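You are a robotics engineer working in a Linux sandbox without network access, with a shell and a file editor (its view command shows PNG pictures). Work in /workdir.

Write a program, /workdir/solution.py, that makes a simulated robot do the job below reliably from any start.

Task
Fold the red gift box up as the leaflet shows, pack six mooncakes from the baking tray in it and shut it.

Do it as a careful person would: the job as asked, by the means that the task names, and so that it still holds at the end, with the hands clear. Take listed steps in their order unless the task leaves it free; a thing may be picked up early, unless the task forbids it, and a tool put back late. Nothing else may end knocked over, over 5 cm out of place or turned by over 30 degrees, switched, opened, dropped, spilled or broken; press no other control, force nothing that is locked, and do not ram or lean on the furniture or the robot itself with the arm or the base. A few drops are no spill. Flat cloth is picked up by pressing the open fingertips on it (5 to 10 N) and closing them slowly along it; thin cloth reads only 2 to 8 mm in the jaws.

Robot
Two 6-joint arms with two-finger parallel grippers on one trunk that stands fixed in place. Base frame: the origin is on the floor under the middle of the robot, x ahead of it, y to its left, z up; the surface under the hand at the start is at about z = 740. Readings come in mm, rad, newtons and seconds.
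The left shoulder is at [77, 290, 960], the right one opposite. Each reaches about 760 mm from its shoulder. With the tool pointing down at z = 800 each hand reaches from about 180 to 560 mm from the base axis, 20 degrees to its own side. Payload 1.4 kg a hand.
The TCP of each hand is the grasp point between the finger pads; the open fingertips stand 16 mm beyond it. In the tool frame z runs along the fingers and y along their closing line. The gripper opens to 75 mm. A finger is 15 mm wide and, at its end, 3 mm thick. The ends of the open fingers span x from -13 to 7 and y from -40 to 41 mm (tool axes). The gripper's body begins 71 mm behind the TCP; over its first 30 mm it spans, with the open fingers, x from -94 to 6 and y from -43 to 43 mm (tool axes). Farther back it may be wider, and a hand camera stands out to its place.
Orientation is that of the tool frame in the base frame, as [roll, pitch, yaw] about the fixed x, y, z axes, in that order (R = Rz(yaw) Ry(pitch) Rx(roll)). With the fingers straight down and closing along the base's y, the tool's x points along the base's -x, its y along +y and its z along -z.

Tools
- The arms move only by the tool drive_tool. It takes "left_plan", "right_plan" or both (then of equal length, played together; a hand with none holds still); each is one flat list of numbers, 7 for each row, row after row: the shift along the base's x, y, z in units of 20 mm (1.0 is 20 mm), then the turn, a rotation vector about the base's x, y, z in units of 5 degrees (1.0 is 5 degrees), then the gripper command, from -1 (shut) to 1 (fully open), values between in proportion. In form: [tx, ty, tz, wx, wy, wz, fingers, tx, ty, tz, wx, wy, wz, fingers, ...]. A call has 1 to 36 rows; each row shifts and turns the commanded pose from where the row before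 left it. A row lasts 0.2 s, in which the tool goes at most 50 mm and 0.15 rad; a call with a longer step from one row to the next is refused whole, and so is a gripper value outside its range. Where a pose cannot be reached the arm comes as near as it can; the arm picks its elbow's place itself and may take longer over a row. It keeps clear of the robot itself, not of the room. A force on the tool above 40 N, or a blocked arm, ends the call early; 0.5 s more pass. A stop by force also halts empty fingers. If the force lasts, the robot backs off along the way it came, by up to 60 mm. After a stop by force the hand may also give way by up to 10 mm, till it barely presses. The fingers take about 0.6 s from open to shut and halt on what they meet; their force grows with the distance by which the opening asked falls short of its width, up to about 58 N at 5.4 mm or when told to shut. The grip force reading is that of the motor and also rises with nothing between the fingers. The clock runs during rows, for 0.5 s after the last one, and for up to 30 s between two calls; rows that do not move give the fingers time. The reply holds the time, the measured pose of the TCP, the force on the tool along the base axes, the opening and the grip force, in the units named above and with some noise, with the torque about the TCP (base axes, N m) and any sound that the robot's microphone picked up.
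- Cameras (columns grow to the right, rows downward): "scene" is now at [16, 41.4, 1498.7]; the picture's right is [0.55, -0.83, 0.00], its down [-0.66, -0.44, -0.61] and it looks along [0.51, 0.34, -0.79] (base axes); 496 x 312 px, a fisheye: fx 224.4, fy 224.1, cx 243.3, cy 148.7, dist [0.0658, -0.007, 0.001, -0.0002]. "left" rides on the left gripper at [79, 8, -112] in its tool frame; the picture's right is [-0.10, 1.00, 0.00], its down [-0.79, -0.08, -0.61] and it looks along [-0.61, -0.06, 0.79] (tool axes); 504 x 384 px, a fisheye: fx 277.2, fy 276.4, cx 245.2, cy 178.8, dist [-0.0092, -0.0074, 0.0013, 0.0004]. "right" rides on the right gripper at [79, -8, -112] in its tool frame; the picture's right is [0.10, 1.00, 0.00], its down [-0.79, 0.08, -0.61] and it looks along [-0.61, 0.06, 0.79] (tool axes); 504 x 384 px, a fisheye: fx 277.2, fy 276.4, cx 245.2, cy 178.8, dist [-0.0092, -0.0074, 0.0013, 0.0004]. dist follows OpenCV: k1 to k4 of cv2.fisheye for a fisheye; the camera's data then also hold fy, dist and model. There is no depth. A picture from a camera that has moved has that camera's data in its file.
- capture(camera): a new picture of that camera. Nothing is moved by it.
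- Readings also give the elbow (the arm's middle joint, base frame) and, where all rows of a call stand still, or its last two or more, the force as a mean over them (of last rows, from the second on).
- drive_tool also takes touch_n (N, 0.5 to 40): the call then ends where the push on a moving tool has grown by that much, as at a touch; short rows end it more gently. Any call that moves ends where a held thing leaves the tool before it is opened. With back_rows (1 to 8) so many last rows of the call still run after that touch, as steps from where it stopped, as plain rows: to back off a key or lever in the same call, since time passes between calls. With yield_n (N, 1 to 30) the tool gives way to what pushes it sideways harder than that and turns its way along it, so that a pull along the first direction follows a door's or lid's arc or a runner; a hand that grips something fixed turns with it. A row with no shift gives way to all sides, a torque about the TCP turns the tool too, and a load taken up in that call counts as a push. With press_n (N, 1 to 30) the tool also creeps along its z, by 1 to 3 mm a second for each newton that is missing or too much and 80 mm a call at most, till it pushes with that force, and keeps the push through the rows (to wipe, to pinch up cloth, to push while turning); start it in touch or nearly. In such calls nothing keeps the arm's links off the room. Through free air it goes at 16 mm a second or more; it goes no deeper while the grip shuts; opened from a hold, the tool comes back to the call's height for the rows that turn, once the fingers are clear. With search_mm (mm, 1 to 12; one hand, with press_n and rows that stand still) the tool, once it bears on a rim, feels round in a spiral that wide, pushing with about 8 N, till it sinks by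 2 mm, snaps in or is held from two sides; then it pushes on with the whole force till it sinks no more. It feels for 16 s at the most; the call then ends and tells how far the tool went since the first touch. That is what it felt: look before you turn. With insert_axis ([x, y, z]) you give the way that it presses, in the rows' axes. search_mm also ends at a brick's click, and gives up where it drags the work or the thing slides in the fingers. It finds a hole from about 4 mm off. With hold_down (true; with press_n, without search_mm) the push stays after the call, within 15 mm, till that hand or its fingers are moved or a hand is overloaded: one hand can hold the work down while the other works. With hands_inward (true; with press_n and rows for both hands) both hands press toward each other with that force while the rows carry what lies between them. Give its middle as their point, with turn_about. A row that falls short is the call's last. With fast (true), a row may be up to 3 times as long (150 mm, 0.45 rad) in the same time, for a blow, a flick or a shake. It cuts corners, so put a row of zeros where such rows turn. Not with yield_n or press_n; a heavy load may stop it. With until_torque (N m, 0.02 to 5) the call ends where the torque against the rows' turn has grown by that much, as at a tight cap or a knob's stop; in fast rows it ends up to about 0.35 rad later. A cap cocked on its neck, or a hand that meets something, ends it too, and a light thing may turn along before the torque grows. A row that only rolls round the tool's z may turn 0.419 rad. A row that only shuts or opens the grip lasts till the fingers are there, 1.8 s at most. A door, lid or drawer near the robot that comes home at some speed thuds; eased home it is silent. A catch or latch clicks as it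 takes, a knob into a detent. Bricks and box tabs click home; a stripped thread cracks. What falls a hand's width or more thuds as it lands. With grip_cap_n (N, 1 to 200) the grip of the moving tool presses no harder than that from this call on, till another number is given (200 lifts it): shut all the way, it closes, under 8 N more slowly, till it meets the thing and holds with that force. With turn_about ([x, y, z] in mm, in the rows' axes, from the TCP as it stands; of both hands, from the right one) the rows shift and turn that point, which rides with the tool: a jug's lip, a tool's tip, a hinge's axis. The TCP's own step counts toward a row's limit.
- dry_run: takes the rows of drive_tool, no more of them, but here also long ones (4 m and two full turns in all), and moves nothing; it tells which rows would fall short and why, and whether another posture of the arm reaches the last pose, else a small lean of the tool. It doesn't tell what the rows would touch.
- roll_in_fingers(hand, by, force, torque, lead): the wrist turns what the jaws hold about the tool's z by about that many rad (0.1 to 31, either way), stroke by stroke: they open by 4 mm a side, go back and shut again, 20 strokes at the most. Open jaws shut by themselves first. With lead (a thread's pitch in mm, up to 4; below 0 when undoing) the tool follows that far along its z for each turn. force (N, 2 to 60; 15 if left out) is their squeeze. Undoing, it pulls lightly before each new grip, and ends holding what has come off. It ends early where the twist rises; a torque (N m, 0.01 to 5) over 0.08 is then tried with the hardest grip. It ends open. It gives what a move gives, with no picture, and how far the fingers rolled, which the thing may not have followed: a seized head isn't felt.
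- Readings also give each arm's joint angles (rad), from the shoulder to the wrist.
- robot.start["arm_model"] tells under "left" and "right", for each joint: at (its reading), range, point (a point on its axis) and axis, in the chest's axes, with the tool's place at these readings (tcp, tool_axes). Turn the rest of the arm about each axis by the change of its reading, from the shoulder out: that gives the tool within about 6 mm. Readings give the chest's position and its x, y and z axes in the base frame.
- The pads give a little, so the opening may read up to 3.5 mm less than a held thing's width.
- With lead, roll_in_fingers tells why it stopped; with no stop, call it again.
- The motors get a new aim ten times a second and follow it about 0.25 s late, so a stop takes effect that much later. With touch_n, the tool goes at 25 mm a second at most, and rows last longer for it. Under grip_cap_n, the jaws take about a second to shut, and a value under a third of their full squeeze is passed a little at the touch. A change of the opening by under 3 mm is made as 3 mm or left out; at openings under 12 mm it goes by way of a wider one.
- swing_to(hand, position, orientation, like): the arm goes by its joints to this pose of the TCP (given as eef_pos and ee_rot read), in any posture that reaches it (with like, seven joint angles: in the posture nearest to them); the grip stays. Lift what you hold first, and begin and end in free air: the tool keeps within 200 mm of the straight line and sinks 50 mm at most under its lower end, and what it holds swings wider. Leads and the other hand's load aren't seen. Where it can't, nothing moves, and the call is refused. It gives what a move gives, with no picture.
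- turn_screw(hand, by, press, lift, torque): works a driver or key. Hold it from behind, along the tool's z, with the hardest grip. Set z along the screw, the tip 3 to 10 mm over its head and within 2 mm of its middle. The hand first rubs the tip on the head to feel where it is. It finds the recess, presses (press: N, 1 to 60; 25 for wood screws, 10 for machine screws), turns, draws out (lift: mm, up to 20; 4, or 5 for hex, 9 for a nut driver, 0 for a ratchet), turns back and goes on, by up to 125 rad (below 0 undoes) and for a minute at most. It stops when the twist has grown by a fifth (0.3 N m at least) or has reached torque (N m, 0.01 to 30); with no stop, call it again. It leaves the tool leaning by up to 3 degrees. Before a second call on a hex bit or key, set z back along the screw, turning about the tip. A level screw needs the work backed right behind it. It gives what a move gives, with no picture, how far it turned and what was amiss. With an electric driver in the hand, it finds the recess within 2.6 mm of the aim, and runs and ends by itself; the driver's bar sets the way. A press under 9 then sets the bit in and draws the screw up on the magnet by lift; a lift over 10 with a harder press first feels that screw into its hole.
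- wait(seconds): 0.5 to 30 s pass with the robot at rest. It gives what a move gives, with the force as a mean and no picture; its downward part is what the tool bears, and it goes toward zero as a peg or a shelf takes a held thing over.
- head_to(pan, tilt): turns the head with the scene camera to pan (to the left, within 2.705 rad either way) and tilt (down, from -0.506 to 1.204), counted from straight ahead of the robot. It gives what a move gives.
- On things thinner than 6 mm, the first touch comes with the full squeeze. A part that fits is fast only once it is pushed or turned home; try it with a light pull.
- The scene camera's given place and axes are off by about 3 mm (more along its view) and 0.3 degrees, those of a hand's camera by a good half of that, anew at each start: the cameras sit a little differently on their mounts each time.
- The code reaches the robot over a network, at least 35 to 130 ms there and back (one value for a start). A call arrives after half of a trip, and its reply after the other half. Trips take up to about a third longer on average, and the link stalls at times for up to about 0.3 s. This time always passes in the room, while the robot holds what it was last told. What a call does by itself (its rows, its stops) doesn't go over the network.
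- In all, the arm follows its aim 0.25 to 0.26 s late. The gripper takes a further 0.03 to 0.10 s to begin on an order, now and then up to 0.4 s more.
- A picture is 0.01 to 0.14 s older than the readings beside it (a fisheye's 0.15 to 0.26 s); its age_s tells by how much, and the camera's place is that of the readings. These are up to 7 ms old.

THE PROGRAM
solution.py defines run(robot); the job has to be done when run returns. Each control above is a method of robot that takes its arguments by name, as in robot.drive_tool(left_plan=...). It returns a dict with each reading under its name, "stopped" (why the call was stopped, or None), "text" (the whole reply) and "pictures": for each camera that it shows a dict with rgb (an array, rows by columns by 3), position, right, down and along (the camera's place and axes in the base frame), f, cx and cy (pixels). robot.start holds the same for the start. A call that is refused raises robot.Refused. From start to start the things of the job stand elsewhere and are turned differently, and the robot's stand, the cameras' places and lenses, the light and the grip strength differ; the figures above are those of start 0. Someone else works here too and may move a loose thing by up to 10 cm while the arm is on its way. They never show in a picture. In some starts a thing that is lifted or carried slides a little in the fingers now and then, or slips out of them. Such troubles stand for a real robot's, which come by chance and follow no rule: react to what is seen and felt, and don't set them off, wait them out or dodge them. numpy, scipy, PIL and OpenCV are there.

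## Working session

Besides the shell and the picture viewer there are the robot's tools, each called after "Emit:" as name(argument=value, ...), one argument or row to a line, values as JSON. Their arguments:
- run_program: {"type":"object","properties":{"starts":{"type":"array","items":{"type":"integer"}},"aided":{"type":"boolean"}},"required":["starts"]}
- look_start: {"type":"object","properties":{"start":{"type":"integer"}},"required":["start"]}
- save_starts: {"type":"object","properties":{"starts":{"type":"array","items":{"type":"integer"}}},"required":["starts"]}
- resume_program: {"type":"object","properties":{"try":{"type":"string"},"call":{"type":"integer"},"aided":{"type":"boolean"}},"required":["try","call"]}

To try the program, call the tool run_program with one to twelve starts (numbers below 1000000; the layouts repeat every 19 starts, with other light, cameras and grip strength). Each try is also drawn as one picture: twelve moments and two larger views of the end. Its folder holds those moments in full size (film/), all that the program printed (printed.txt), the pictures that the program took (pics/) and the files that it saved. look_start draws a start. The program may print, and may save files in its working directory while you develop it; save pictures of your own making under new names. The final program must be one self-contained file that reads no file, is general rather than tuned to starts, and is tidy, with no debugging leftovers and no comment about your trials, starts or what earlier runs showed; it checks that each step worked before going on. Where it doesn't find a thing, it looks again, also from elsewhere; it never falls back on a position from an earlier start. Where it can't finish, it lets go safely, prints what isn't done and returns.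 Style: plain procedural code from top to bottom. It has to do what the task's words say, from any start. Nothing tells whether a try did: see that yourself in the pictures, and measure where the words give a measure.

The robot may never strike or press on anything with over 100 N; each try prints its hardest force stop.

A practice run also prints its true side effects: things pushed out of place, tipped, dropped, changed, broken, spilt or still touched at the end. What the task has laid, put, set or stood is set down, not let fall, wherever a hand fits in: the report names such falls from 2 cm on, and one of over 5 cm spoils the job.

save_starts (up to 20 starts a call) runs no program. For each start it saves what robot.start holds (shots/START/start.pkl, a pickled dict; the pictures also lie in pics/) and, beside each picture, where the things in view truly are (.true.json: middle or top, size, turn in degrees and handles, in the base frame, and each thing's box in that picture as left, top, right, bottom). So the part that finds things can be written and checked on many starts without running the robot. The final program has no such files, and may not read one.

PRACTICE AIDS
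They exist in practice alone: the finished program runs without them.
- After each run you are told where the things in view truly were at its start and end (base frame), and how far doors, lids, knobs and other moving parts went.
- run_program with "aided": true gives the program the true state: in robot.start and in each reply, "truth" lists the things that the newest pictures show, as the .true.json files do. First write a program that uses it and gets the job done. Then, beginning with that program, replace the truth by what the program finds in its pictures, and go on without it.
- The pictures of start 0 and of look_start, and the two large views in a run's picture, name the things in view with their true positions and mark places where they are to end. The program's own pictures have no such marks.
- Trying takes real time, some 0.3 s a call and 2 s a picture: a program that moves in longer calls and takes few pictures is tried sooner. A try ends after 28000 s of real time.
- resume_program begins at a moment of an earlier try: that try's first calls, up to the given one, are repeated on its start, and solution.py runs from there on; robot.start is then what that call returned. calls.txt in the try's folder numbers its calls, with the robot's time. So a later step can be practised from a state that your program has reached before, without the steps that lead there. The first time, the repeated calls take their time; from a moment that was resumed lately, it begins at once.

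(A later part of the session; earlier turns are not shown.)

```bash
cd /workdir/src; cat p5_plan.py
```

```text
# ---------------------------------------------------------------- planning

def hand_spheres():
    """The shut gripper as spheres in the tool frame: centre, radius, and the finger (1, -1, 0) each belongs to."""
    spheres = []
    for z, count in ((15, 2), (9, 2), (2, 3), (-5, 3), (-13, 3), (-23, 4), (-35, 4), (-50, 4)):
        r = np.interp(z, (-50, -13, 15), (11, 3.5, 1))
        for x in np.linspace(np.interp(z, (-50, -13, 15), (-62, -28, -6)) + r, 6 - r, count):
            spheres += [(x, s * r, z, r, s) for s in (1, -1)]
    spheres += [(x, y, -78, 17, 0) for x in (-79, -56, -32, -9) for y in (-28, 0, 28)]
    spheres += [(x, y, z, 5, 0) for x in (-90, 2) for y in (-39, 39) for z in (-67, -90)]
    spheres += [(-44, 0, -125, 38, 0), (81, 0, -117, 28, 0), (45, 0, -122, 14, 0), (15, 0, -127, 12, 0)]
    spheres = np.array(spheres, float)
    return spheres[:, :3], spheres[:, 3], spheres[:, 4]


HAND_CENTRES, HAND_RADII, FINGER = hand_spheres()
RADII = np.r_[HAND_RADII, 38, 37, 35, 42, [47.0] * 12]
FINGER_ENDS = 34
ROOM_WANTED, ROOM_NEEDED = 14.0, 2.0
HELD = ("table", *[name for name in PANELS if "ear" not in name])


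def block(place, size, cylinder=False):
    """An obstacle: the inverse of its middle's pose, half its size, and whether it is round."""
    return inverse(place), np.array(size) / 2, cylinder


def cake_block(foot, width):
    return block(pose(place=foot + CAKE_HEIGHT / 2 * Z), (width, width, CAKE_HEIGHT), True)


BODY = [block(pose(place=(29, 0, 850)), (300, 900, 24)), block(pose(place=(0, 0, 1000)), (200, 160, 1400))]
PANEL_BLOCKS = [(pose(place=(*(p.outline.min(0) + p.outline.max(0)) / 2, CARD / 2)), (*np.ptp(p.outline, axis=0), CARD))
                for p in PANELS.values()]


def box_blocks(angles):
    """The panels and the packed cakes as obstacles, with these changes to the box as it is believed."""
    key = (*np.round(shape_with(angles), 1), *S.packed)
    if key not in S.blocks:
        places = placed_panels(key[BOX], key[BENDS])
        S.blocks[key] = [block(place @ middle, size) for place, (middle, size) in zip(places, PANEL_BLOCKS)]
        S.blocks[key] += [cake_block(carry(places[0], (*spot, CARD)), CAKE_WIDTH - 4) for spot in S.packed]
    return S.blocks[key]


def arm_spheres(hand, tools, gaps):
    """For each tool pose, the centres of the spheres that make up gripper and arm; the upper arm's come last."""
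    arm = S.arm[hand]
    q = np.radians(joints_for(arm, tools))[:, :, None]
    local = HAND_CENTRES + np.multiply.outer(np.broadcast_to(gaps, len(tools)), FINGER / 2)[..., None] * Y
    gripper = local @ tools[:, :3, :3].transpose(0, 2, 1) + tools[:, None, :3, 3]
    out = np.cos(q[:, 0]) * X - arm.side * np.sin(q[:, 0]) * Y
    pitch = q[:, 1:4].sum(1)
    wrist = tools[:, :3, 3] - HAND * tools[:, :3, 2] - HAND_SIDE * tools[:, :3, 0]
    cuff = wrist - WRIST * (np.sin(pitch) * out + np.cos(pitch) * Z)
    shoulder = arm.base + SHOULDER * out
    elbow = shoulder + UPPER_ARM * (np.sin(q[:, 1]) * out + np.cos(q[:, 1]) * Z)
    crank = elbow + CRANK * (np.sin(q[:, 1] + q[:, 2]) * Z - np.cos(q[:, 1] + q[:, 2]) * out)
    outward = np.sin(pitch) * Z - np.cos(pitch) * out
    motor = [wrist + 69 * outward, 0.3 * wrist + 0.7 * cuff + 37 * outward]
    links = [motor, np.linspace(wrist, cuff, 3)[:2], np.linspace(cuff, crank, 6), np.linspace(elbow, shoulder, 6)]
    return np.concatenate([gripper, np.concatenate(links).transpose(1, 0, 2)], 1)


def distances(centres, blocks, radii=RADII):
    """From each sphere, by default those of an arm, to each obstacle."""
    places, halves, cylinders = (np.array(a) for a in zip(*blocks))
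    local = (centres @ places[:, :3, :3].reshape(-1, 3).T).reshape(*centres.shape[:-1], len(blocks), 3) + places[:, :3, 3]
    local[..., cylinders, :2] = np.linalg.norm(local[..., cylinders, :2], axis=-1, keepdims=True) * (1, 0)
    return np.linalg.norm(np.maximum(np.abs(local) - halves, 0), axis=-1) - radii[:, None]


def apart(first, second, radii=(RADII, RADII)):
    """The least distance between two sets of spheres, for each pose."""
    square = (first ** 2).sum(-1)[..., None] + (second ** 2).sum(-1)[..., None, :] - 2 * first @ np.swapaxes(second, -1, -2)
    return (np.sqrt(np.maximum(square, 0)) - radii[0][:, None] - radii[1]).min((-2, -1))


def room_from_robot(centres):
    """How far an arm stays from the robot's body, and its gripper from its own upper arm."""
    count = len(HAND_RADII)
    return np.minimum(distances(centres, BODY)[:, :-3].min((1, 2)), apart(centres[:, :count], centres[:, -6:], (HAND_RADII, RADII[-6:])))


def room_from_things(centres, angles, touched):
    """How far an arm stays from the table and all on it.  The fingers' ends are free to touch the named things."""
    names = ["table", *PANELS, *["packed cake"] * len(S.packed), *S.things]
    blocks = [block(pose(place=(0, 0, TABLE - 500)), (4000, 4000, 1000)), *box_blocks(angles), *S.things.values()]
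    gaps = distances(centres, blocks)
    near = [name in touched for name in names]
    gaps[..., :FINGER_ENDS, near] = np.inf
    gaps[..., :np.count_nonzero(FINGER), near] += 8
    return gaps.min((1, 2))


def cramped(changes):
    """A penalty for the box, with these changes, touching the things round it or leaving the table."""
    shape = shape_with(changes)
    places = placed_panels(shape[BOX], shape[BENDS])
    if any(cv2.pointPolygonTest(S.table, tuple(corner[:2]), False) < 0 for corner in carry(places[0], CUBE * (60, 75, 0))):
        return np.inf
    points = rim_points(places)
    things = [thing for name, thing in S.things.items() if name not in S.cakes or not in_box(S.cakes[name])]
    return np.maximum(1 - distances(points, BODY + things, np.zeros(1)).min(1) / 10, 0).sum()


def hits_robot(crease, top):
    """A penalty for the box coming near the robot's body as it tips up about a crease."""
    shapes = [shape_with(tipped(crease, angle)) for angle in np.linspace(0, top, 4)[1:]]
    room = min(distances(rim_points(placed_panels(shape[BOX], shape[BENDS])), BODY, np.zeros(1)).min() for shape in shapes)
    return np.inf if room < 8 else 2 * max(20 - room, 0)


def in_box(foot):
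    return np.all(np.abs(carry(inverse(box_pose()), foot)[:2]) < (70, 95))


def note_table():
    """All that is known of the table is that it reaches wherever things lie at the start."""
    points = [rim_points(placed_panels(S.mean[BOX], S.mean[BENDS]))]
    points += [carry(inverse(place), 0.9 * half * CUBE) for place, half, _ in S.things.values()]
    S.table = cv2.convexHull(np.vstack(points)[:, :2].astype(np.float32))


def arm_now(hand):
    """An arm's spheres where it is, and where it is told to be."""
    return [arm_spheres(hand, tool[None], S.now[hand + "_finger_gap"]) for tool in (tool_pose(hand), S.aim[hand])]


def review(hand, path, touched):
    """Rate a path: its penalty for tight spots, and the arm's spheres along it, as they are and as they are aimed."""
    arm = S.arm[hand]
    q = joints_for(arm, np.array([p.tool for p in path]))
    spare = slack(arm, q).min()
    if spare < 5 or np.abs(np.diff(q, axis=0)).max() > 60:
        return None
    room, real = np.inf, []
    for last, point in zip(path[:1] + path, path):
        step = difference(point.tool, last.tool)
        shares = np.linspace(1, 0, int(np.linalg.norm(step * (1, 1, 1, 2, 2, 2)) / 16) + 1, endpoint=False)
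        real.append(arm_spheres(hand, np.array([nudged(last.tool, t * step) for t in shares]), point.width))
        room = min(room, room_from_things(real[-1][:None if point.angles == last.angles else 1], point.angles, touched).min())
        if room < ROOM_NEEDED:
            return None
    real = np.concatenate(real)
    aims = np.array([aim_for(hand, joints, 0, p.push) for joints, p in zip(q, path)])
    aimed = arm_spheres(hand, aims, [p.width for p in path])
    spare = min(spare, slack(arm, joints_for(arm, aims)).min() + 3.5)
    room = min(room, room_from_robot(real).min() - 5, room_from_robot(aimed).min() - 8)
    if spare < 5 or room < ROOM_NEEDED:
        return None
    return SimpleNamespace(penalty=1.5 * max(ROOM_WANTED - room, 0) + max(14 - spare, 0), spheres=(real, aimed), path=path)


def crowding(first, second):
    """The penalty for two arms coming close, each given as it is and as it is aimed.  Each refusal asks for more room."""
    room = min(apart(a, b).min() for a, b in zip(first, second)) - 18 * S.refusals
    return np.inf if room < 8 else max(25 - room, 0)


def other(hand):
    return HANDS[1 - HANDS.index(hand)]


def choose(choices, touched, holds=None, held_things=HELD):
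    """The best of the choices (cost, function that gives a path), for either hand.  With holds, choices of the same
    kind for the other hand, also the best hold that leaves room for it.  Returns cost, hand, stroke and hold.
    After setbacks, other choices than the best get their chance."""
    S.blocks, best, held = {}, (np.inf, None, None, None), {}
    holds = holds and sorted(holds, key=lambda choice: choice[0])
    resting = {hand: [arm_spheres(hand, RESTS[hand][None], 75)] * 2 for hand in HANDS}
    chance = np.random.default_rng(S.setbacks)
    choices = [(cost + chance.uniform(0, 8 * max(S.setbacks - 1, 0)), stroke) for cost, stroke in choices]
    for cost, stroke in sorted(choices, key=lambda choice: choice[0]):
        if cost >= best[0] - 4:
            break
        path = stroke()
        for hand in HANDS:
            work = review(hand, path, touched)
            if work and not holds:
                best = min(best, (cost + work.penalty + crowding(work.spheres, resting[other(hand)]), hand, stroke, None), key=lambda b: b[0])
            for i, (hold_cost, hold) in enumerate(holds if work and holds else ()):
                total = cost + work.penalty + hold_cost
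                if total >= best[0] - 2:
                    break
                if (hand, i) not in held:
                    held[hand, i] = review(other(hand), hold(), held_things)
                if held[hand, i] and total + held[hand, i].penalty < best[0]:
                    pressing = [spheres[-1:] for spheres in held[hand, i].spheres]
                    total += held[hand, i].penalty + crowding(work.spheres, pressing)
                    if total < best[0] and all(room_from_things(pressing[0], p.angles, held_things) > 4 for p in path):
                        best = (total, hand, stroke, hold)
    return best


LEANS = [(0, 0)] + [(lean, way) for lean in (10, 20, 30, 40, 50) for way in np.arange(0, 360, 600 / lean)]
ROTATIONS = np.array([turn(turn(Z, way)[0], lean) @ turn(Z, spin) @ DOWN for lean, way in LEANS for spin in range(0, 360, 20)])
TURNS = np.degrees(np.arccos(np.clip((np.einsum("aij,bij->ab", ROTATIONS, ROTATIONS) - 1) / 2, -1, 1)))
JOINT_WEIGHTS = np.array([1, 1, 1, 0.5, 0.5, 0.4])


def fitting(hand, point, touched):
    """Of a waypoint's many orientations, those that a hand can take: their index, own cost, cost of tightness,
    the gripper's middle and the weighted joint angles."""
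    q = joints_for(S.arm[hand], point.tool)
    spare, own = slack(S.arm[hand], q), point.cost + (1 + point.tool[:, 2, 2]) * 25
    index = np.flatnonzero((spare > 7) & (own < 45))
    centres = arm_spheres(hand, point.tool[index], point.width)
    room = np.minimum(room_from_things(centres, point.angles, touched), room_from_robot(centres) - 12)
    tight = np.maximum(ROOM_WANTED - room, 0) ** 2 / 2 + np.maximum(16 - spare[index], 0) ** 2 / 3
    facts = index, own[index], tight, centres[:, :len(HAND_RADII)].mean(1), q[index] * JOINT_WEIGHTS
    return [fact[room > ROOM_NEEDED + 1] for fact in facts]


def steered(stroke, touched):
    """Choices for a stroke that may take another orientation at each waypoint: for either hand the cheapest sequence
    of orientations, found by dynamic programming, and such as keep the hand more to its own side."""
    points, choices = stroke(repeat(ROTATIONS)), []
    whim = (ROTATIONS * np.random.default_rng(S.setbacks).normal(size=(3, 3))).sum((1, 2)) * 3 * max(S.setbacks - 1, 0)
    for hand in HANDS:
        side, stages = S.arm[hand].side * Y, [fitting(hand, point, touched) for point in points]
        for aside in (0 * X, side, side + X, side - X) if all(len(stage[0]) for stage in stages) else ():
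            total, trail, last, joints = np.zeros(len(stages[0][0])), [], stages[0][0], stages[0][4]
            for index, own, tight, middle, q in stages:
                ways = total[:, None] + np.where(TURNS[np.ix_(last, index)] < 27, (cdist(joints, q) / 5) ** 2, np.inf)
                total, last, joints = ways.min(0) + own + whim[index] + tight - 0.5 * middle @ aside, index, q
                trail.append(ways.argmin(0))
            pick, rots, cost = total.argmin(), [], 0
            for (index, own, *_), back in zip(stages[::-1], trail[::-1]):
                rots, cost, pick = [ROTATIONS[index[pick]]] + rots, cost + own[pick] / len(stages), back[pick]
            if np.isfinite(total.min()):
                choices.append((cost, partial(stroke, rots)))
    return choices


def route(hand, tool, gap):
    """Waypoints through free air from where the hand is to a pose: straight by the joints, or by a detour."""
    arm, neighbour = S.arm[hand], arm_now(other(hand))
    start, end = joints_for(arm, tool_pose(hand)), joints_for(arm, tool)

    def room(q):
        centres = arm_spheres(hand, np.array([chain(arm, joints)[0] for joints in q]), max(gap, S.gap[hand]))
        return np.min([room_from_things(centres, {}, ()), room_from_robot(centres), *(apart(centres, n) - 5 for n in neighbour)])
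    needed = min(25, room([start, end]) - 3)
    chance = np.random.default_rng(0)
    for spread in np.linspace(0, 40, 300):
        vias = np.linspace(start, end, 4) + spread * np.outer((0, 1, 1, 0), chance.normal(size=6) - 0.6 * np.eye(6)[1])
        q = np.vstack([np.linspace(a, b, int(np.abs((b - a) * JOINT_WEIGHTS).max() / 3) + 2)[1:] for a, b in zip(vias, vias[1:])])
        if slack(arm, q).min() > min(3, slack(arm, start) - 1) and room(q) > needed:
            return [step_to(chain(arm, joints)[0], gap, speed=220) for joints in q[::-1][::3][::-1]]
    raise Interrupted(f"the {hand} hand finds no free way")


def travel(hand, tool, gap):
    S.holding.discard(hand)
    if not go(hand, *route(hand, tool, gap), step_to(tool, gap), grip_cap_n=200):
        raise Interrupted(f"the {hand} hand was stopped on its way")


def press_to(hand, point, fix):
    """Go to a waypoint whose force is only a guess.  The force and the aim are corrected, in fix, until the fingertip
    neither lags nor strays.  Tells whether it has come near."""
    way = unit(point.push)
    for _ in range(3):
        if not go(hand, step_to(shifted(point.tool, fix.offset), point.gap, fix.gain * point.push, point.speed, point.angles)):
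            return False
        pushing, idle = (carry(aim_for(hand, read_joints(hand), 0, share * fix.gain * point.push), TIP * Z) for share in (1, 0))
        error = tip_error(hand, point)
        ahead, astray = error @ way, error - (error @ way) * way
        fix.gain = np.clip(fix.gain * np.clip(1 - 0.8 * ahead / max((pushing - idle) @ way, 6), 0.7, 1.35), 0.4, 1.8)
        fix.offset = np.clip(fix.offset - (fix.offset @ way) * way - 0.6 * astray, -9, 9)
        if ahead > -4.5 and np.linalg.norm(astray) < 7:
            break
    return ahead > -20


def follow(hand, path):
    """Run along a path and do what its waypoints ask for on arrival.  Where that tells more of the box's place, the
    rest of the path goes with it.  Tells whether all of it was done."""
    fix, batch, origin = SimpleNamespace(gain=0.85, offset=np.zeros(3)), [], inverse(box_pose())
    for point, after in zip(path, path[1:] + [None]):
        point = SimpleNamespace(**{**vars(point), "tool": box_pose() @ origin @ point.tool})
        batch.append(point)
        if S.stepwise == 1 and not (point.then or point.guessed) and len(path) > 5: point.then = lambda hand: True  #D
        if point.then or point.guessed or not after or after.guessed:
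            arrived = press_to(hand, point, fix) if point.guessed else go(hand, *batch)
            if not arrived or (point.then and point.then(hand) is False):
                return False
            batch = []
    return True
```

```bash
cd /workdir/src; sed -n 1,260p p6_strokes.py
```

```text
# ---------------------------------------------------------------- strokes

RESTS = {"left": pose(turn(Z, 25) @ DOWN, (280, 410, 1000)), "right": pose(turn(Z, -5) @ DOWN, (300, -320, 1000))}
SIDES = {"left": 1, "right": -1}
STIFFNESS = 1.1      # N mm that it takes to fold 1 mm of crease
CREASE_LENGTHS = {"side": 147, "ear": 46, "front": 203, "top": 198, "inner": 198, "back": 203, "lid": 194, "flap": 184, "wing": 131}


def moment(crease):
    return STIFFNESS * CREASE_LENGTHS[crease.split()[-1]]


def pointing(along, closing):
    """The tool's orientation with its fingers along one direction, closing as nearly as can be along another."""
    z = unit(along)
    x = unit(np.cross(closing, z))
    return np.column_stack([x, np.cross(z, x), z])


def on_box(rot, point, place, gap, push=(0, 0, 0), **more):
    """A waypoint given in the box frame: this point of the tool is to be at that place.  rot may be an array of them."""
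    box, tool = box_pose(), np.tile(np.eye(4), (*rot.shape[:-2], 1, 1))
    tool[..., :3, :3], tool[..., :3, 3] = rot, place - rot @ point
    return step_to(box @ tool, gap, np.array(push, float) @ box[:3, :3].T, **more)


def backed_off(point, by, speed=140):
    """A waypoint in free air, shifted from another."""
    return step_to(shifted(point.tool, by), point.gap, speed=speed, angles=point.angles)


def lowest_corner(rot, y):
    """The point of a fingertip's edge, this far from the tool's middle, that is nearest to the table."""
    return np.array([-6 * np.clip(8 * rot[2, 0], -1, 1), y, TIP])


def panel_at(panel, angles):
    return panel_poses({**bends(), **angles})[panel]


def lever(crease, angles, place):
    """How a place of the box moves as a crease bends, in mm for each rad."""
    frame = panel_at(crease, angles)
    return np.cross(frame[:3, :3] @ PANELS[crease].axis, place - carry(frame, PANELS[crease].pivot))


def hold_path(spot, rot, force, brace, flattened):
    """Press a panel onto the table with the shut fingers, which may flatten some creases."""
    def at(z, push=(0, 0, 0), **more):
        return on_box(rot, lowest_corner(rot, 0), np.r_[spot, z], 0, push, angles=flattened, **more)
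    return [at(100), at(12, speed=60 if flattened else 100), at(CARD, speed=30), at(CARD, -3 * Z, speed=12),
            at(CARD, -force * Z, speed=60), at(CARD, np.r_[brace, -force], speed=60)]


FLOOR_SPOTS = [(u, v) for u in (-42, 0, 42) for v in (-66, 0, 66)]


def holds(force, best, brace=(0, 0), spots=FLOOR_SPOTS, **flattened):
    """Ways to hold the box down, near the best spot if there is room."""
    leans = [(0, 0)] + [(lean, way) for lean in (14, 28, 40) for way in range(0, 360, 45)]
    return [(np.hypot(u - best[0], v - best[1]) / 12 + (lean / 12) ** 2,
             partial(hold_path, (u, v), turn(turn(Z, way)[0], lean) @ turn(Z, spin) @ DOWN, force, brace, flattened))
            for u, v in spots for lean, way in leans for spin in range(0, 360, 45)]


def in_wall(wall, spot):
    """The middle of an upright wall's thickness at a spot of the blank.  The front wall is double."""
    return carry(panel_at(wall, {wall: 90}), np.r_[spot, CARD / 2 + 3.5 * (wall == "front")])


def wall_grips(walls, pitches):
    """Ways to pinch one of these upright walls from above: cost, wall, spot and the tool's orientation."""
    grips = []
    for wall in walls:
        s = SIDES.get(wall.split()[0], 0)
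        spots, across = ([(u, s * 118) for u in (-35, -10, 15, 35)], Y) if s else ([(-94, v) for v in (-60, -20, 20, 60)], X)
        grips += [((pitch / 18) ** 2, wall, spot, turn(across, pitch) @ pointing(-Z, flip * across)) for spot in spots for pitch in pitches for flip in (1, -1)]
    return grips


def standing_walls():
    angles = bends()
    return [name + " side" for name in SIDES if angles[name + " side"] > 60] + ["front"] * int(angles["front"] > 78)


def clamp_path(wall, spot, rot, force):
    """Pinch a standing wall, which sets it upright, and press the box onto the table by it."""
    place = in_wall(wall, spot)

    def at(gap, back=0, push=(0, 0, 0), **more):
        return on_box(rot, (TIP + back) * Z, place, gap, push, **more)
    return [at(50, 85), at(50, speed=70, then=pinch), at(0), at(0, 0, -force * Z, speed=60, angles={wall: 90})]


def clamps(force):
    """Ways to hold the box by a wall; best by one that leans outward."""
    return [(cost + np.clip(bends()[wall] - 74, 0, 10), partial(clamp_path, wall, spot, rot, force))
            for cost, wall, spot, rot in wall_grips(standing_walls(), range(-36, 37, 12))]


def lift_path(u, rot):
    """Start the left side's crease: the pad of one finger slides along the table against the blank's right rim and
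    takes it up by friction, so that the blank tilts about the crease."""
    gap, grip, top, rest, down, hinge = 34, 7, 40, 10, -6 * Z, PANELS["left side"]
    pad, rim = lowest_corner(rot, -np.sign(rot[1, 1]) * gap / 2), np.array([u, -151.2, 0])
    pull = 1.8 * moment("left side") / (hinge.pivot - rim)[1]

    def at(place, push=(0, 0, 0), along=0, **more):
        return on_box(turn(X, -along) @ rot, pad, place, gap, push, **more)

    def raised(angle, share):
        bend = about(hinge.pivot, X, -angle)
        push = bend[:3, :3] @ (0, grip, share * pull)
        return at(carry(bend, rim), push, 0.85 * max(angle - 8, 0), speed=40 + 1.5 * angle, angles=tipped("left side", angle))
    outside = rim - 6 * Y
    path = [at(outside + 70 * Z), at(outside + 9 * Z, speed=100), at(outside - Z, speed=25),
            at(outside, down, speed=40, then=partial(rests_on, level=0)),
            at(rim, down + 3 * Y, speed=25), at(rim, down + (grip + 1) * Y, speed=40)]
    path += [raised(angle, min(angle / 10, 1)) for angle in (0, 3, 8, 16, 24, 32, top)]
    path[-1].then = partial(keep_still, seconds=1)
    path += [raised(angle, 0) for angle in np.linspace(top, rest, 4)[1:]]
    loose = backed_off(path[-1], -14 * box_pose()[:3, 1], 40)
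    return path + [loose, backed_off(loose, 60 * Z)]


def tipped(crease, angle, raised=0):
    """What changes when the box tips up about a crease whose panel stays on the table."""
    hinge = PANELS[crease]
    middle = carry(box_pose() @ about(hinge.pivot, hinge.axis, -angle), np.zeros(3)) + raised * Z
    return {crease: angle, **dict(zip(("roll", "pitch", "x", "y", "z"), (*(-angle * hinge.axis[:2]), *middle)))}


def tilt_path(crease, wall, spot, rot, top, held=False):
    """Start a crease with the table's help: pinch a side wall hard and tip the box up about the crease.  If the
    crease's panel is held down, the hand need not make the whole turn."""
    hinge, place, rest = PANELS[crease], in_wall(wall, spot), 11 * held

    def at(angle, gap, back=0, **more):
        bend, raised = about(hinge.pivot, hinge.axis, -angle), 0 if held else min(angle / 4, 5)
        changes, leaning = {**tipped(crease, angle, raised), wall: 90}, turn(hinge.axis, -angle * (0.7 if held else 1))
        return on_box(leaning @ rot, (TIP + back) * Z, carry(bend, place) + raised * Z, gap, angles=changes, **more)
    path = [at(0, 44, 90), at(0, 44, speed=70, then=pinch)]
    path += [at(angle, 0, speed=70) for angle in np.linspace(0, top, 6)[1:]]
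    path[-1].then = partial(keep_still, seconds=3)
    path += [at(angle, 0, speed=70) for angle in np.linspace(top, rest, 5)[1:]]
    path += [at(rest, 44), at(rest, 44, 75)]
    path[-1].angles = {crease: 0.55 * (top - 20)}
    return path


def contact(crease, panel, angles, rim, inward, rot, overlap, finger=0):
    """Where a fingertip must be to bear on a panel's outer face, reaching over a place of its rim, and the force that
    folds the crease from there.  A finger that stands steeper than the panel bears on the rim with its flank."""
    def part(vectors, direction, least):
        return np.maximum(vectors @ direction, least)[..., None]
    frame = panel_at(panel, angles)
    edge, normal, across, along = carry(frame, np.r_[rim, 0]), frame[:3, 2], frame[:3, :3] @ inward, rot[..., 2]
    steep = part(along, -normal, 0)
    way = np.where(steep, along, across)
    tip = edge + way * np.minimum(overlap / np.hypot(steep, part(way, across, 0.4)), (edge[2] - 1.5) / part(way, -Z, 0.01))
    press = unit(normal * part(along, across, 0.05) + across * steep)
    used = FINGER * finger >= abs(finger) if finger else FINGER != 0
    points = (HAND_CENTRES[used] - TIP * Z) @ np.swapaxes(rot, -1, -2) + (tip - edge)[..., None, :]
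    depths = [(points @ d + HAND_RADII[used]) / part(press, d, 0.01) for d in (normal, across)]
    tip = tip - press * np.minimum(*depths).max(-1, keepdims=True)
    push = unit(press + 0.35 * normal)
    arm = (lever(crease, angles, np.where(steep, edge, tip)) * push).sum(-1, keepdims=True)
    return tip, push * np.minimum(moment(crease) / np.maximum(arm, 1), 9)


def overhang(rot, normal):
    """By how much the shut fingers, 29 mm up, stand out beyond their tips in a direction."""
    reach = (normal @ rot) @ HAND_CENTRES.T + HAND_RADII
    return reach[..., HAND_CENTRES[:, 2] == -13].max(-1) - reach[..., HAND_CENTRES[:, 2] == 15].max(-1)


def sweep_path(crease, rim, inward, pushes, by_tip, fixed, rots):
    """Fold a crease by pushing its panel with the shut fingers, then let it spring back.  Each push is given by how far
    the fingers reach over the rim, early and late, the angles that it goes to and springs back to, its number of steps, and the seconds
    that it is held.  Each waypoint has its own orientation.  by_tip asks that the fingers' flanks stay off the rim."""
    rots, start, path = iter(rots), bends()[crease], []

    def at(angle, share=1, away=0, up=0, **more):
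        rot, angles = next(rots), {**fixed, crease: angle}
        tip, push = contact(crease, crease, angles, rim, inward, rot, np.interp(angle, (15, 60), overlap))
        tip = tip - away * unit(push * (1, 1, 0.2))
        tip[..., 2] = np.maximum(tip[..., 2], 1 + 6 * abs(rot[..., 2, 0])) + up
        normal = panel_at(crease, angles)[:3, 2]
        askew = np.degrees(np.maximum(np.arccos(np.clip(unit(push) @ normal, -1, 1)), 0.85 * np.arcsin(np.clip(overhang(rot, normal) / 36, 0, 1))))
        cost = np.max(share) * (np.maximum(overhang(rot, normal) + 3, 0) / 1.8 if by_tip else askew / 10) ** 2
        return on_box(rot, TIP * Z, tip, 0, share * push, angles=angles, cost=cost, **more)
    for overlap, top, rest, steps, seconds in pushes:
        path += [at(start, 0, 13, up, speed=140) for up in (80, 45, 10) if not path]
        path += [at(start, 0, 13, speed=40, then=got_there), at(start, np.array([0.5, 0.5, 0]), speed=40)]
        path += [at(angle, speed=70, guessed=True) for angle in np.linspace(start, top, steps + 1)[1:]]
        path += [at(top, guessed=True, then=partial(keep_still, seconds=seconds))] if seconds else []
        path += [at(angle, 0, speed=90) for angle in np.linspace(top, rest, steps // 2 + 1)[1:-1]] + [at(rest, 0, 13, speed=90)]
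        start = rest
    return path + [at(start, 0, 13, up, speed=140) for up in (35, 70)]


def keep_still(hand, seconds):
    if seconds:
        act("wait", seconds=seconds)
        log('wait', tstr())  #D


LOCKED = {"front": 90, "top": 84, "inner": 96, "left side": 90, "right side": 90, "left front ear": 90, "right front ear": 90}


def lock_path(v, rot):
    """Raise the front wall and fold its top over with the leading finger, while the other comes to stand behind the
    wall.  Then roll the inner wall down over the ears and press the double wall home."""
    finger = np.sign(rot[0, 1])
    front, top, inner = start = [max(bends()[name], 0) for name in ("front", "top", "inner")]

    def at(front, top, inner, share=1, away=0, **more):
        angles, fold = {"front": front, "top": top, "inner": inner}, top + inner
        crease = "front" if front < 90 or top <= start[1] else "top"
        tip, push = contact(crease, "inner", angles, (-179, v), X, rot, np.interp(front, (25, 70), (24, 19)), finger)
        gap, upright = np.interp(fold, (15, 75), (14, 62)), np.interp(fold, (45, 75), (0, 2.5)) * X
        return on_box(rot, np.array([0, finger * gap / 2, TIP]), tip - away * unit(push), gap, share * (push + upright), angles=angles, speed=60, **more)
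    first = at(*start, 0, 14)
    path = [backed_off(first, -60 * first.tool[:3, 2]), first, at(*start, 0.4)]
    path += [at(angle, top, inner, guessed=True) for angle in np.linspace(front, 90, int(abs(90 - front) / 16) + 2)[1:]]
    path += [at(90, angle, inner, guessed=True) for angle in range(15, 76, 15) if angle > top + 5]
    path[-1].then = partial(roll_down, rot=rot)
    return path + slide_path(v, rot) + press_path(v, rot)[1:]


def roll_down(hand, rot):
    """Press the inner wall down with the leading finger, from wherever that bears on it, harder and harder.  The other
    finger closes in to keep the wall upright.  If the inner wall lies on the ears, ease off so that it comes free."""
    def leading(gap):
        return np.array([0, np.sign(rot[0, 1]) * gap / 2, TIP])

    def press(z, gap, down):
        return go(hand, on_box(rot, leading(gap), np.array([min(u + 2, -34), v, z]), gap, (2.5, 0, -down), speed=50))

    def height():
        return tip_in_box(hand)[2]
    u, v, _ = carry(inverse(box_pose()) @ tool_pose(hand), leading(S.now[hand + "_finger_gap"]))
    for most in (13, 15, 17):
        if not any(press(45, 62, down) and height() < 49 for down in (5.5, 7.5, 9.5, 11.5)):
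            return False
        if press(44, 38, 7) and any(press(36, 38, down) and height() < 34 for down in (most - 4, most - 2, most)):
            return set_opening(hand, 27)
        if not (press(45, 62, 4) and press(62, 62, 2)):
            return False
    return False


def slide_path(v, rot):
    """Slide down astride the rolled wall, and squeeze it."""
    path = [on_box(rot, TIP * Z, np.array([-66.5, v, z]), 27, -11 * Z, speed=40, angles={**LOCKED, "inner": 60}) for z in (30, 12)]
    path[-1].then = squeeze_home
    return path
```

```bash
cd /workdir/src; sed -n 261,509p p6_strokes.py
```

```text
def press_path(v, rot):
    """Draw the double wall's tabs into their slots, and press on its top so that they sit deep."""
    def at(z, gap, down=0, **more):
        return on_box(rot, TIP * Z, np.array([-73, v, z]), gap, -down * Z, angles=LOCKED, **more)
    path = [at(100, 40), at(23, 26, speed=60, then=draw_tabs_in), at(68, 26, then=partial(set_opening, gap=4))]
    return path + [at(54, 4, speed=30), at(54, 4, 20, speed=50, then=partial(keep_still, seconds=0.5)), at(54, 4), at(85, 4)]


def squeeze_home(hand):
    """Squeeze the double wall, off the floor, until its two layers meet; between squeezes the fingers slide deeper."""
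    goal, last = S.goal[hand], np.inf
    for more in (3, 6, 9, 9):
        if tip_in_box(hand)[2] < 12 and not go(hand, step_to(shifted(goal.tool, 3 * Z), speed=60)):
            return False
        squeeze(hand)
        gap = S.now[hand + "_finger_gap"]
        if gap < 10.5 or 13.5 > gap > last - 0.7:
            box_may_have_moved(5)
            learn(lambda: tip_in_box(hand)[0] + 73, 1.5)
            return draw_tabs_in(hand)
        last = gap
        if not (set_opening(hand, gap + 9) and go(hand, step_to(goal.tool, push=goal.push - more * Z))):
            return False
    return False


def draw_tabs_in(hand):
    """Squeeze the double wall so that its tabs stand over their slots, then ease the grip and slide down it."""
    if S.clicks < 2:
        if not (squeeze(hand) and squeeze(hand, 13)):
            return False
        low = shifted(tool_pose(hand), (8 - tip_in_box(hand)[2]) * Z)
        if not go(hand, step_to(low, 0, -24 * Z, speed=50), step_to(low, 0, speed=60)):
            return False
    return set_opening(hand, 24)


def set_opening(hand, gap):
    S.holding.discard(hand)
    return send({hand: [(S.aim[hand], gap)] * 3}, grip_cap_n=200)


def squeeze(hand, force=200):
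    """Shut the fingers with this force where the hand is."""
    shut = send({hand: [(S.aim[hand], 0)] * 7}, grip_cap_n=force)
    S.holding.add(hand)
    return shut


def pinch(hand, force=200):
    """Shut the fingers on a panel, and tell whether nothing thicker is between them."""
    return squeeze(hand, force) and S.now[hand + "_finger_gap"] < 16


def twist_path(crease, panel, spot, rot, course, hold, opening, slip=0):
    """Pinch a panel at a spot and carry it through a course of a crease's angles, then back to where it will rest.
    rot is the tool's orientation as it would be on the flat blank.  With slip, the pinch is light, and the panel makes
    that share of its turn between the fingers."""
    grasp, rest = pose(rot, np.r_[spot, CARD / 2] - TIP * rot[:, 2]), max(0.55 * (course[-1] - 12), bends()[crease])
    axis = (box_pose() @ panel_at(crease, {}))[:3, :3] @ PANELS[crease].axis

    def at(angle, gap, back=0, **more):
        tool = nudged(box_pose() @ panel_at(panel, {crease: angle}) @ grasp, np.r_[0, 0, 0, -slip * (angle - course[0]) * axis])
        return step_to(shifted(tool, -back * tool[:3, 2]), gap, angles={crease: angle}, **more)
    path = [at(course[0], opening, 70), at(course[0], opening, speed=70, then=partial(pinch, force=9 if slip else 200))]
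    path += [at(angle, 0) for angle in course[1:]]
    path[-1].then = partial(keep_still, seconds=hold)
    return path + [at(angle, 0) for angle in np.linspace(course[-1], rest, 6)[1:]] + [at(rest, 30), at(rest, 30, 60)]


def at_place(place):
    """The changes that put the box at an x, y and yaw."""
    return dict(zip(("x", "y", "yaw"), place))


def on_the_way(target, share):
    return at_place(box_place() * (1 - share) + share * np.array(target))


def drag_path(rot, way):
    """Slide the flat blank along a way, with both open fingertips pressing on its floor.  They slip as they go."""
    start = box_pose() @ pose(rot, CARD * Z - rot @ lowest_corner(rot, 0))
    friction = 3.5 * unit(way)

    def at(share, up=0, push=(0, 0, 0), **more):
        changes = on_the_way(box_place() + way, share)
        return step_to(shifted(start, (1.4 * share - 0.2) * way + up * Z), 70, push, angles=changes, **more)
    path = [at(0, 95), at(0, 10), at(0, speed=30), at(0, 0, -3 * Z, speed=12), at(0, 0, -9 * Z, speed=60)]
    path += [at(share, 0, friction - 9 * Z, speed=60) for share in (0.25, 0.5, 0.75, 1)]
    return path + [at(1, 0, -9 * Z), at(1, speed=60), at(1, 20, speed=60), at(1, 95)]


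BLANK_MIDDLE, BLANK_RADIUS = 55 * X, 145


def shoved(rim, inward, angle):
    """How the flat blank moves as a push on its rim turns it: about a point beyond its middle."""
    return about(BLANK_MIDDLE + BLANK_RADIUS ** 2 / np.cross(rim - BLANK_MIDDLE, inward)[2] * np.cross(Z, inward), Z, angle)


def shoved_place(rim, inward, angle):
    return np.r_[(box_pose() @ shoved(rim, inward, angle))[:2, 3], box_place()[2] + angle]


def shove_path(rim, inward, rot, angle):
    """Turn the flat blank: the shut fingers slide along the table and push its cut edge."""
    def at(share, away=2, up=0, down=0, along=0, **more):
        motion = shoved(rim, inward, share * angle)
        return on_box(motion[:3, :3] @ rot, lowest_corner(rot, 0), carry(motion, rim - away * inward) + up * Z, 0,
                      along * motion[:3, :3] @ inward - down * Z, angles=at_place(shoved_place(rim, inward, share * angle)), **more)
    path = [at(0, 9, 80), at(0, 9, 9, speed=100), at(0, 9, -1, speed=25), at(0, 9, down=5, speed=40)]
    path += [at(share, down=5, along=3, speed=50) for share in np.linspace(0, 1, 5)]
    return path + [at(1, down=5), at(1, 3, speed=60), at(1, 9, 10, speed=60), at(1, 9, 80)]


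def shift_path(wall, spot, rot, target):
    """Slide the box to another pose (x, y, yaw), pinching a standing wall at this spot; rot is the tool's in the wall's frame."""
    grasp = panel_at(wall, {}) @ pose(rot, np.r_[spot, CARD / 2] - TIP * rot[:, 2])

    def at(share, gap, back=0, **more):
        changes = on_the_way(target, share)
        return step_to(box_pose(shape_with(changes)[BOX]) @ grasp @ pose(place=-back * Z), gap, angles=changes, **more)
    path = [at(0, 44, 90), at(0, 44, speed=70, then=partial(pinch, force=15))]
    return path + [at(share, 0, speed=60) for share in (0.25, 0.5, 0.75, 1)] + [at(1, 44), at(1, 44, 80)]


CAKE_GRIP = 2.0      # N that hold a cake without a dent
SLOTS, WAYSIDE = [(-26, 57), (34, 57), (-26, -57), (34, 0), (34, -57), (-26, 0)], (18, 0)


def over_cake(rot, foot, gap, up=0, **more):
    """A waypoint with the fingers round a cake that stands on this point (base frame), or so far above that."""
    tool = np.tile(np.eye(4), (*rot.shape[:-2], 1, 1))
    tool[..., :3, :3], tool[..., :3, 3] = rot, foot + (15 + up) * Z - 10 * rot[..., 2]
    return step_to(tool, gap, **more)


def cake_path(name, slot, first, second):
    """Take a cake with the first orientation and set it into a slot of the box with the second."""
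    start, end = S.cakes[name], carry(box_pose(), (*slot, CARD))
    swing, way, carried = to_rotvec(second @ first.T), np.linalg.norm(end - start), partial(over_cake, gap=None, held=CAKE_WIDTH)
    path = [over_cake(first, start, 72, 75), over_cake(first, start, 66, 32, speed=80, then=settle),
            over_cake(first, start, 66, speed=50, then=take_cake), carried(first, start, up=38, speed=70)]
    for t in np.linspace(0, 1, 7)[1:]:
        foot = start + t * (end - start)
        outside = np.max(np.abs(carry(inverse(box_pose()), foot)[:2]) - (80, 103))
        path.append(carried(from_rotvec(t * swing) @ first, foot, up=38 if outside > 35 + way / 6 else 64, speed=130))
    return path + [carried(second, end, up=60), carried(second, end, up=30, speed=60), carried(second, end, speed=35, then=release_cake),
                   over_cake(second, end, 55, 30, speed=60, held=0), over_cake(second, end, 55, 80)]


def take_cake(hand):
    """Close gently on a cake, and tell whether it is between the fingers."""
    if set_opening(hand, 54) and squeeze(hand, CAKE_GRIP) and holds_cake(hand):
        return True
    open_gently(hand, 62)
    return False


def holds_cake(hand):
    return hand in S.holding and 40 < S.now[hand + "_finger_gap"] < 52


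def open_gently(hand, gap):
    """Open the fingers, keeping the limit on their force until they are open."""
    S.holding.discard(hand)
    return send({hand: [(S.aim[hand], gap)] * 5})


def release_cake(hand):
    settle(hand)
    return holds_cake(hand) and open_gently(hand, 55)


PROPPED = 63      # the lid's angle at which the back wall is propped


def handed_over(start):
    """The lid's angle at which one hand takes it from the other."""
    return max(34, start[1] + 8)


def swing_path(v, start, rots):
    """Hook the flap, and pull the back wall upright and the lid over.  The last two waypoints let go."""
    rots, (back, lid, flap) = iter(rots), start

    def at(crease, angles, share=1, away=0, up=0, **more):
        rot, angles = next(rots), dict(zip(("back", "lid", "flap"), angles))
        tip, push = contact(crease, "flap", angles, (311, v), -X, rot, 16)
        cost = (np.maximum(overhang(rot, panel_at("flap", angles)[:3, 2]) + 3, 0) / (1.8 if angles["lid"] > 25 else 7)) ** 2
        return on_box(rot, TIP * Z, tip - away * unit(push * (1, 1, 0.2)) + up * Z, 0, share * push, angles=angles, cost=cost, **more)
    path = [at("back", start, 0, 14, up, speed=speed) for up, speed in ((70, 140), (35, 140), (0, 70))]
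    path += [at("back", (back + t * (90 - back), lid + 6 * t, flap + 8 * t), t, speed=70, guessed=t > 0) for t in np.linspace(0, 1, 6)]
    path += [at("lid", (90, angle, flap + 8), speed=70, guessed=True) for angle in np.linspace(lid + 6, handed_over(start), 3)[1:]]
    return path + [at("lid", (90, handed_over(start) + 4, flap + 8), 0, up=up) for up in (22, 50)]


def tuck_path(v, rot, start):
    """Take the lid over with one finger on the flap and lower it.  With the back wall propped, after the sixth
    waypoint, that finger pushes the flap in behind the front wall while the other keeps the lid down and presses it home."""
    finger, spot, rest = -np.sign(rot[0, 1]), np.array([293, v, 0]), start[2]
    across, rising = -finger * rot[:, 1], panel_at("lid", {"back": 90, "lid": 70})
    gap = (carry(panel_at("flap", {"back": 90, "lid": 70, "flap": 110}), spot) - rising[:3, 3]) @ rising[:3, 2] / -(across @ rising[:3, 2])
    corner = lowest_corner(rot, finger * gap / 2)

    def at(lid, flap, share=1, by=(0, 0, 0), **more):
        angles = {"back": 90, "lid": lid, "flap": flap}
        place = carry(panel_at("flap", angles), spot)
        arms = [lever(name, angles, place) for name in ("lid", "flap")]
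        push = np.linalg.solve([*arms, Y], [moment("lid") * (1.3 if lid <= PROPPED else 1.6), moment("flap") * min((flap - rest) / 65, 0.8), 0])
        return on_box(rot, corner, place + by, gap, share * push, angles=angles, **more)

    def on_top(u, z, lid, down=0, **more):
        angles = {"back": 90, "lid": lid, "flap": 100 if lid < 90 else 92}
        return on_box(rot, corner * (1, -1, 1), np.array([u, v, z]), gap, -down * Z, angles=angles, **more)
    first = np.clip(bends()["lid"], handed_over(start), PROPPED - 4)
    path = [at(first, rest + 8, 0, (0, 0, up), speed=speed) for up, speed in ((55, 140), (15, 90))]
    path += [at(lid, rest + 8, speed=60, guessed=True) for lid in np.linspace(first + 4, PROPPED, 4)]
    path += [at(lid, flap, speed=70, guessed=True) for lid, flap in ((64, 108), (68, 118), (73, 118), (78, 116))]
    return path + [on_top(-58, 76, 80, 3, speed=40), on_top(-58, 52, 90, 4, speed=40),
                   on_top(-58, 52, 90, 7, speed=40, then=partial(keep_still, seconds=4)), on_top(-58, 52, 90), on_top(-64, 100, 90, speed=60)]


def pat_path(v, rot):
    """Press the shut lid down near its front edge."""
    def at(z, down=0, **more):
        return on_box(rot, lowest_corner(rot, 0), np.array([-55, v, z]), 0, -down * Z, angles={"back": 90, "lid": 90}, **more)

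    def lid_is_down(hand):
        keep_still(hand, 3)
        return bool(tip_in_box(hand)[2] < 60)
    return [at(135), at(80), at(52, speed=30), at(52, 8, speed=40, then=lid_is_down), at(52), at(115, speed=60)]


def prop_path(v, rot, rest):
    """Stand the open fingers firmly on the table, so that their straight edges touch the back wall's top from behind."""
    rise = rot[:, 2] * 46 / rot[2, 2]
    place = np.array([78.5 - rise[0], v - rise[1], 30 * abs(rot[2, 1])])

    def at(back, z, push=(0, 0, 0), **more):
        return on_box(rot, np.array([6, 0, TIP]), place + (back, 0, z), 60, push, angles={"back": 90, "lid": PROPPED, "flap": rest + 8}, **more)
    return [at(30, 75), at(12, 25), at(4, 10, speed=60), at(-2, 4, speed=30), at(-2, 0, speed=30),
            at(-2, 0, -3 * Z, speed=12), at(-2, 0, -18 * Z, speed=60)]


def props(v, rest):
    """Ways to prop the back wall."""
    return [(abs(aside) / 6 + (lean / 6) ** 2 + (roll / 6) ** 2, partial(prop_path, v + aside, turn(Y, -lean) @ turn(X, roll) @ DOWN, rest))
            for aside in (0, -15, 15) for lean in (2, 8, 14) for roll in (0, -10, 10, -20, 20)]
```

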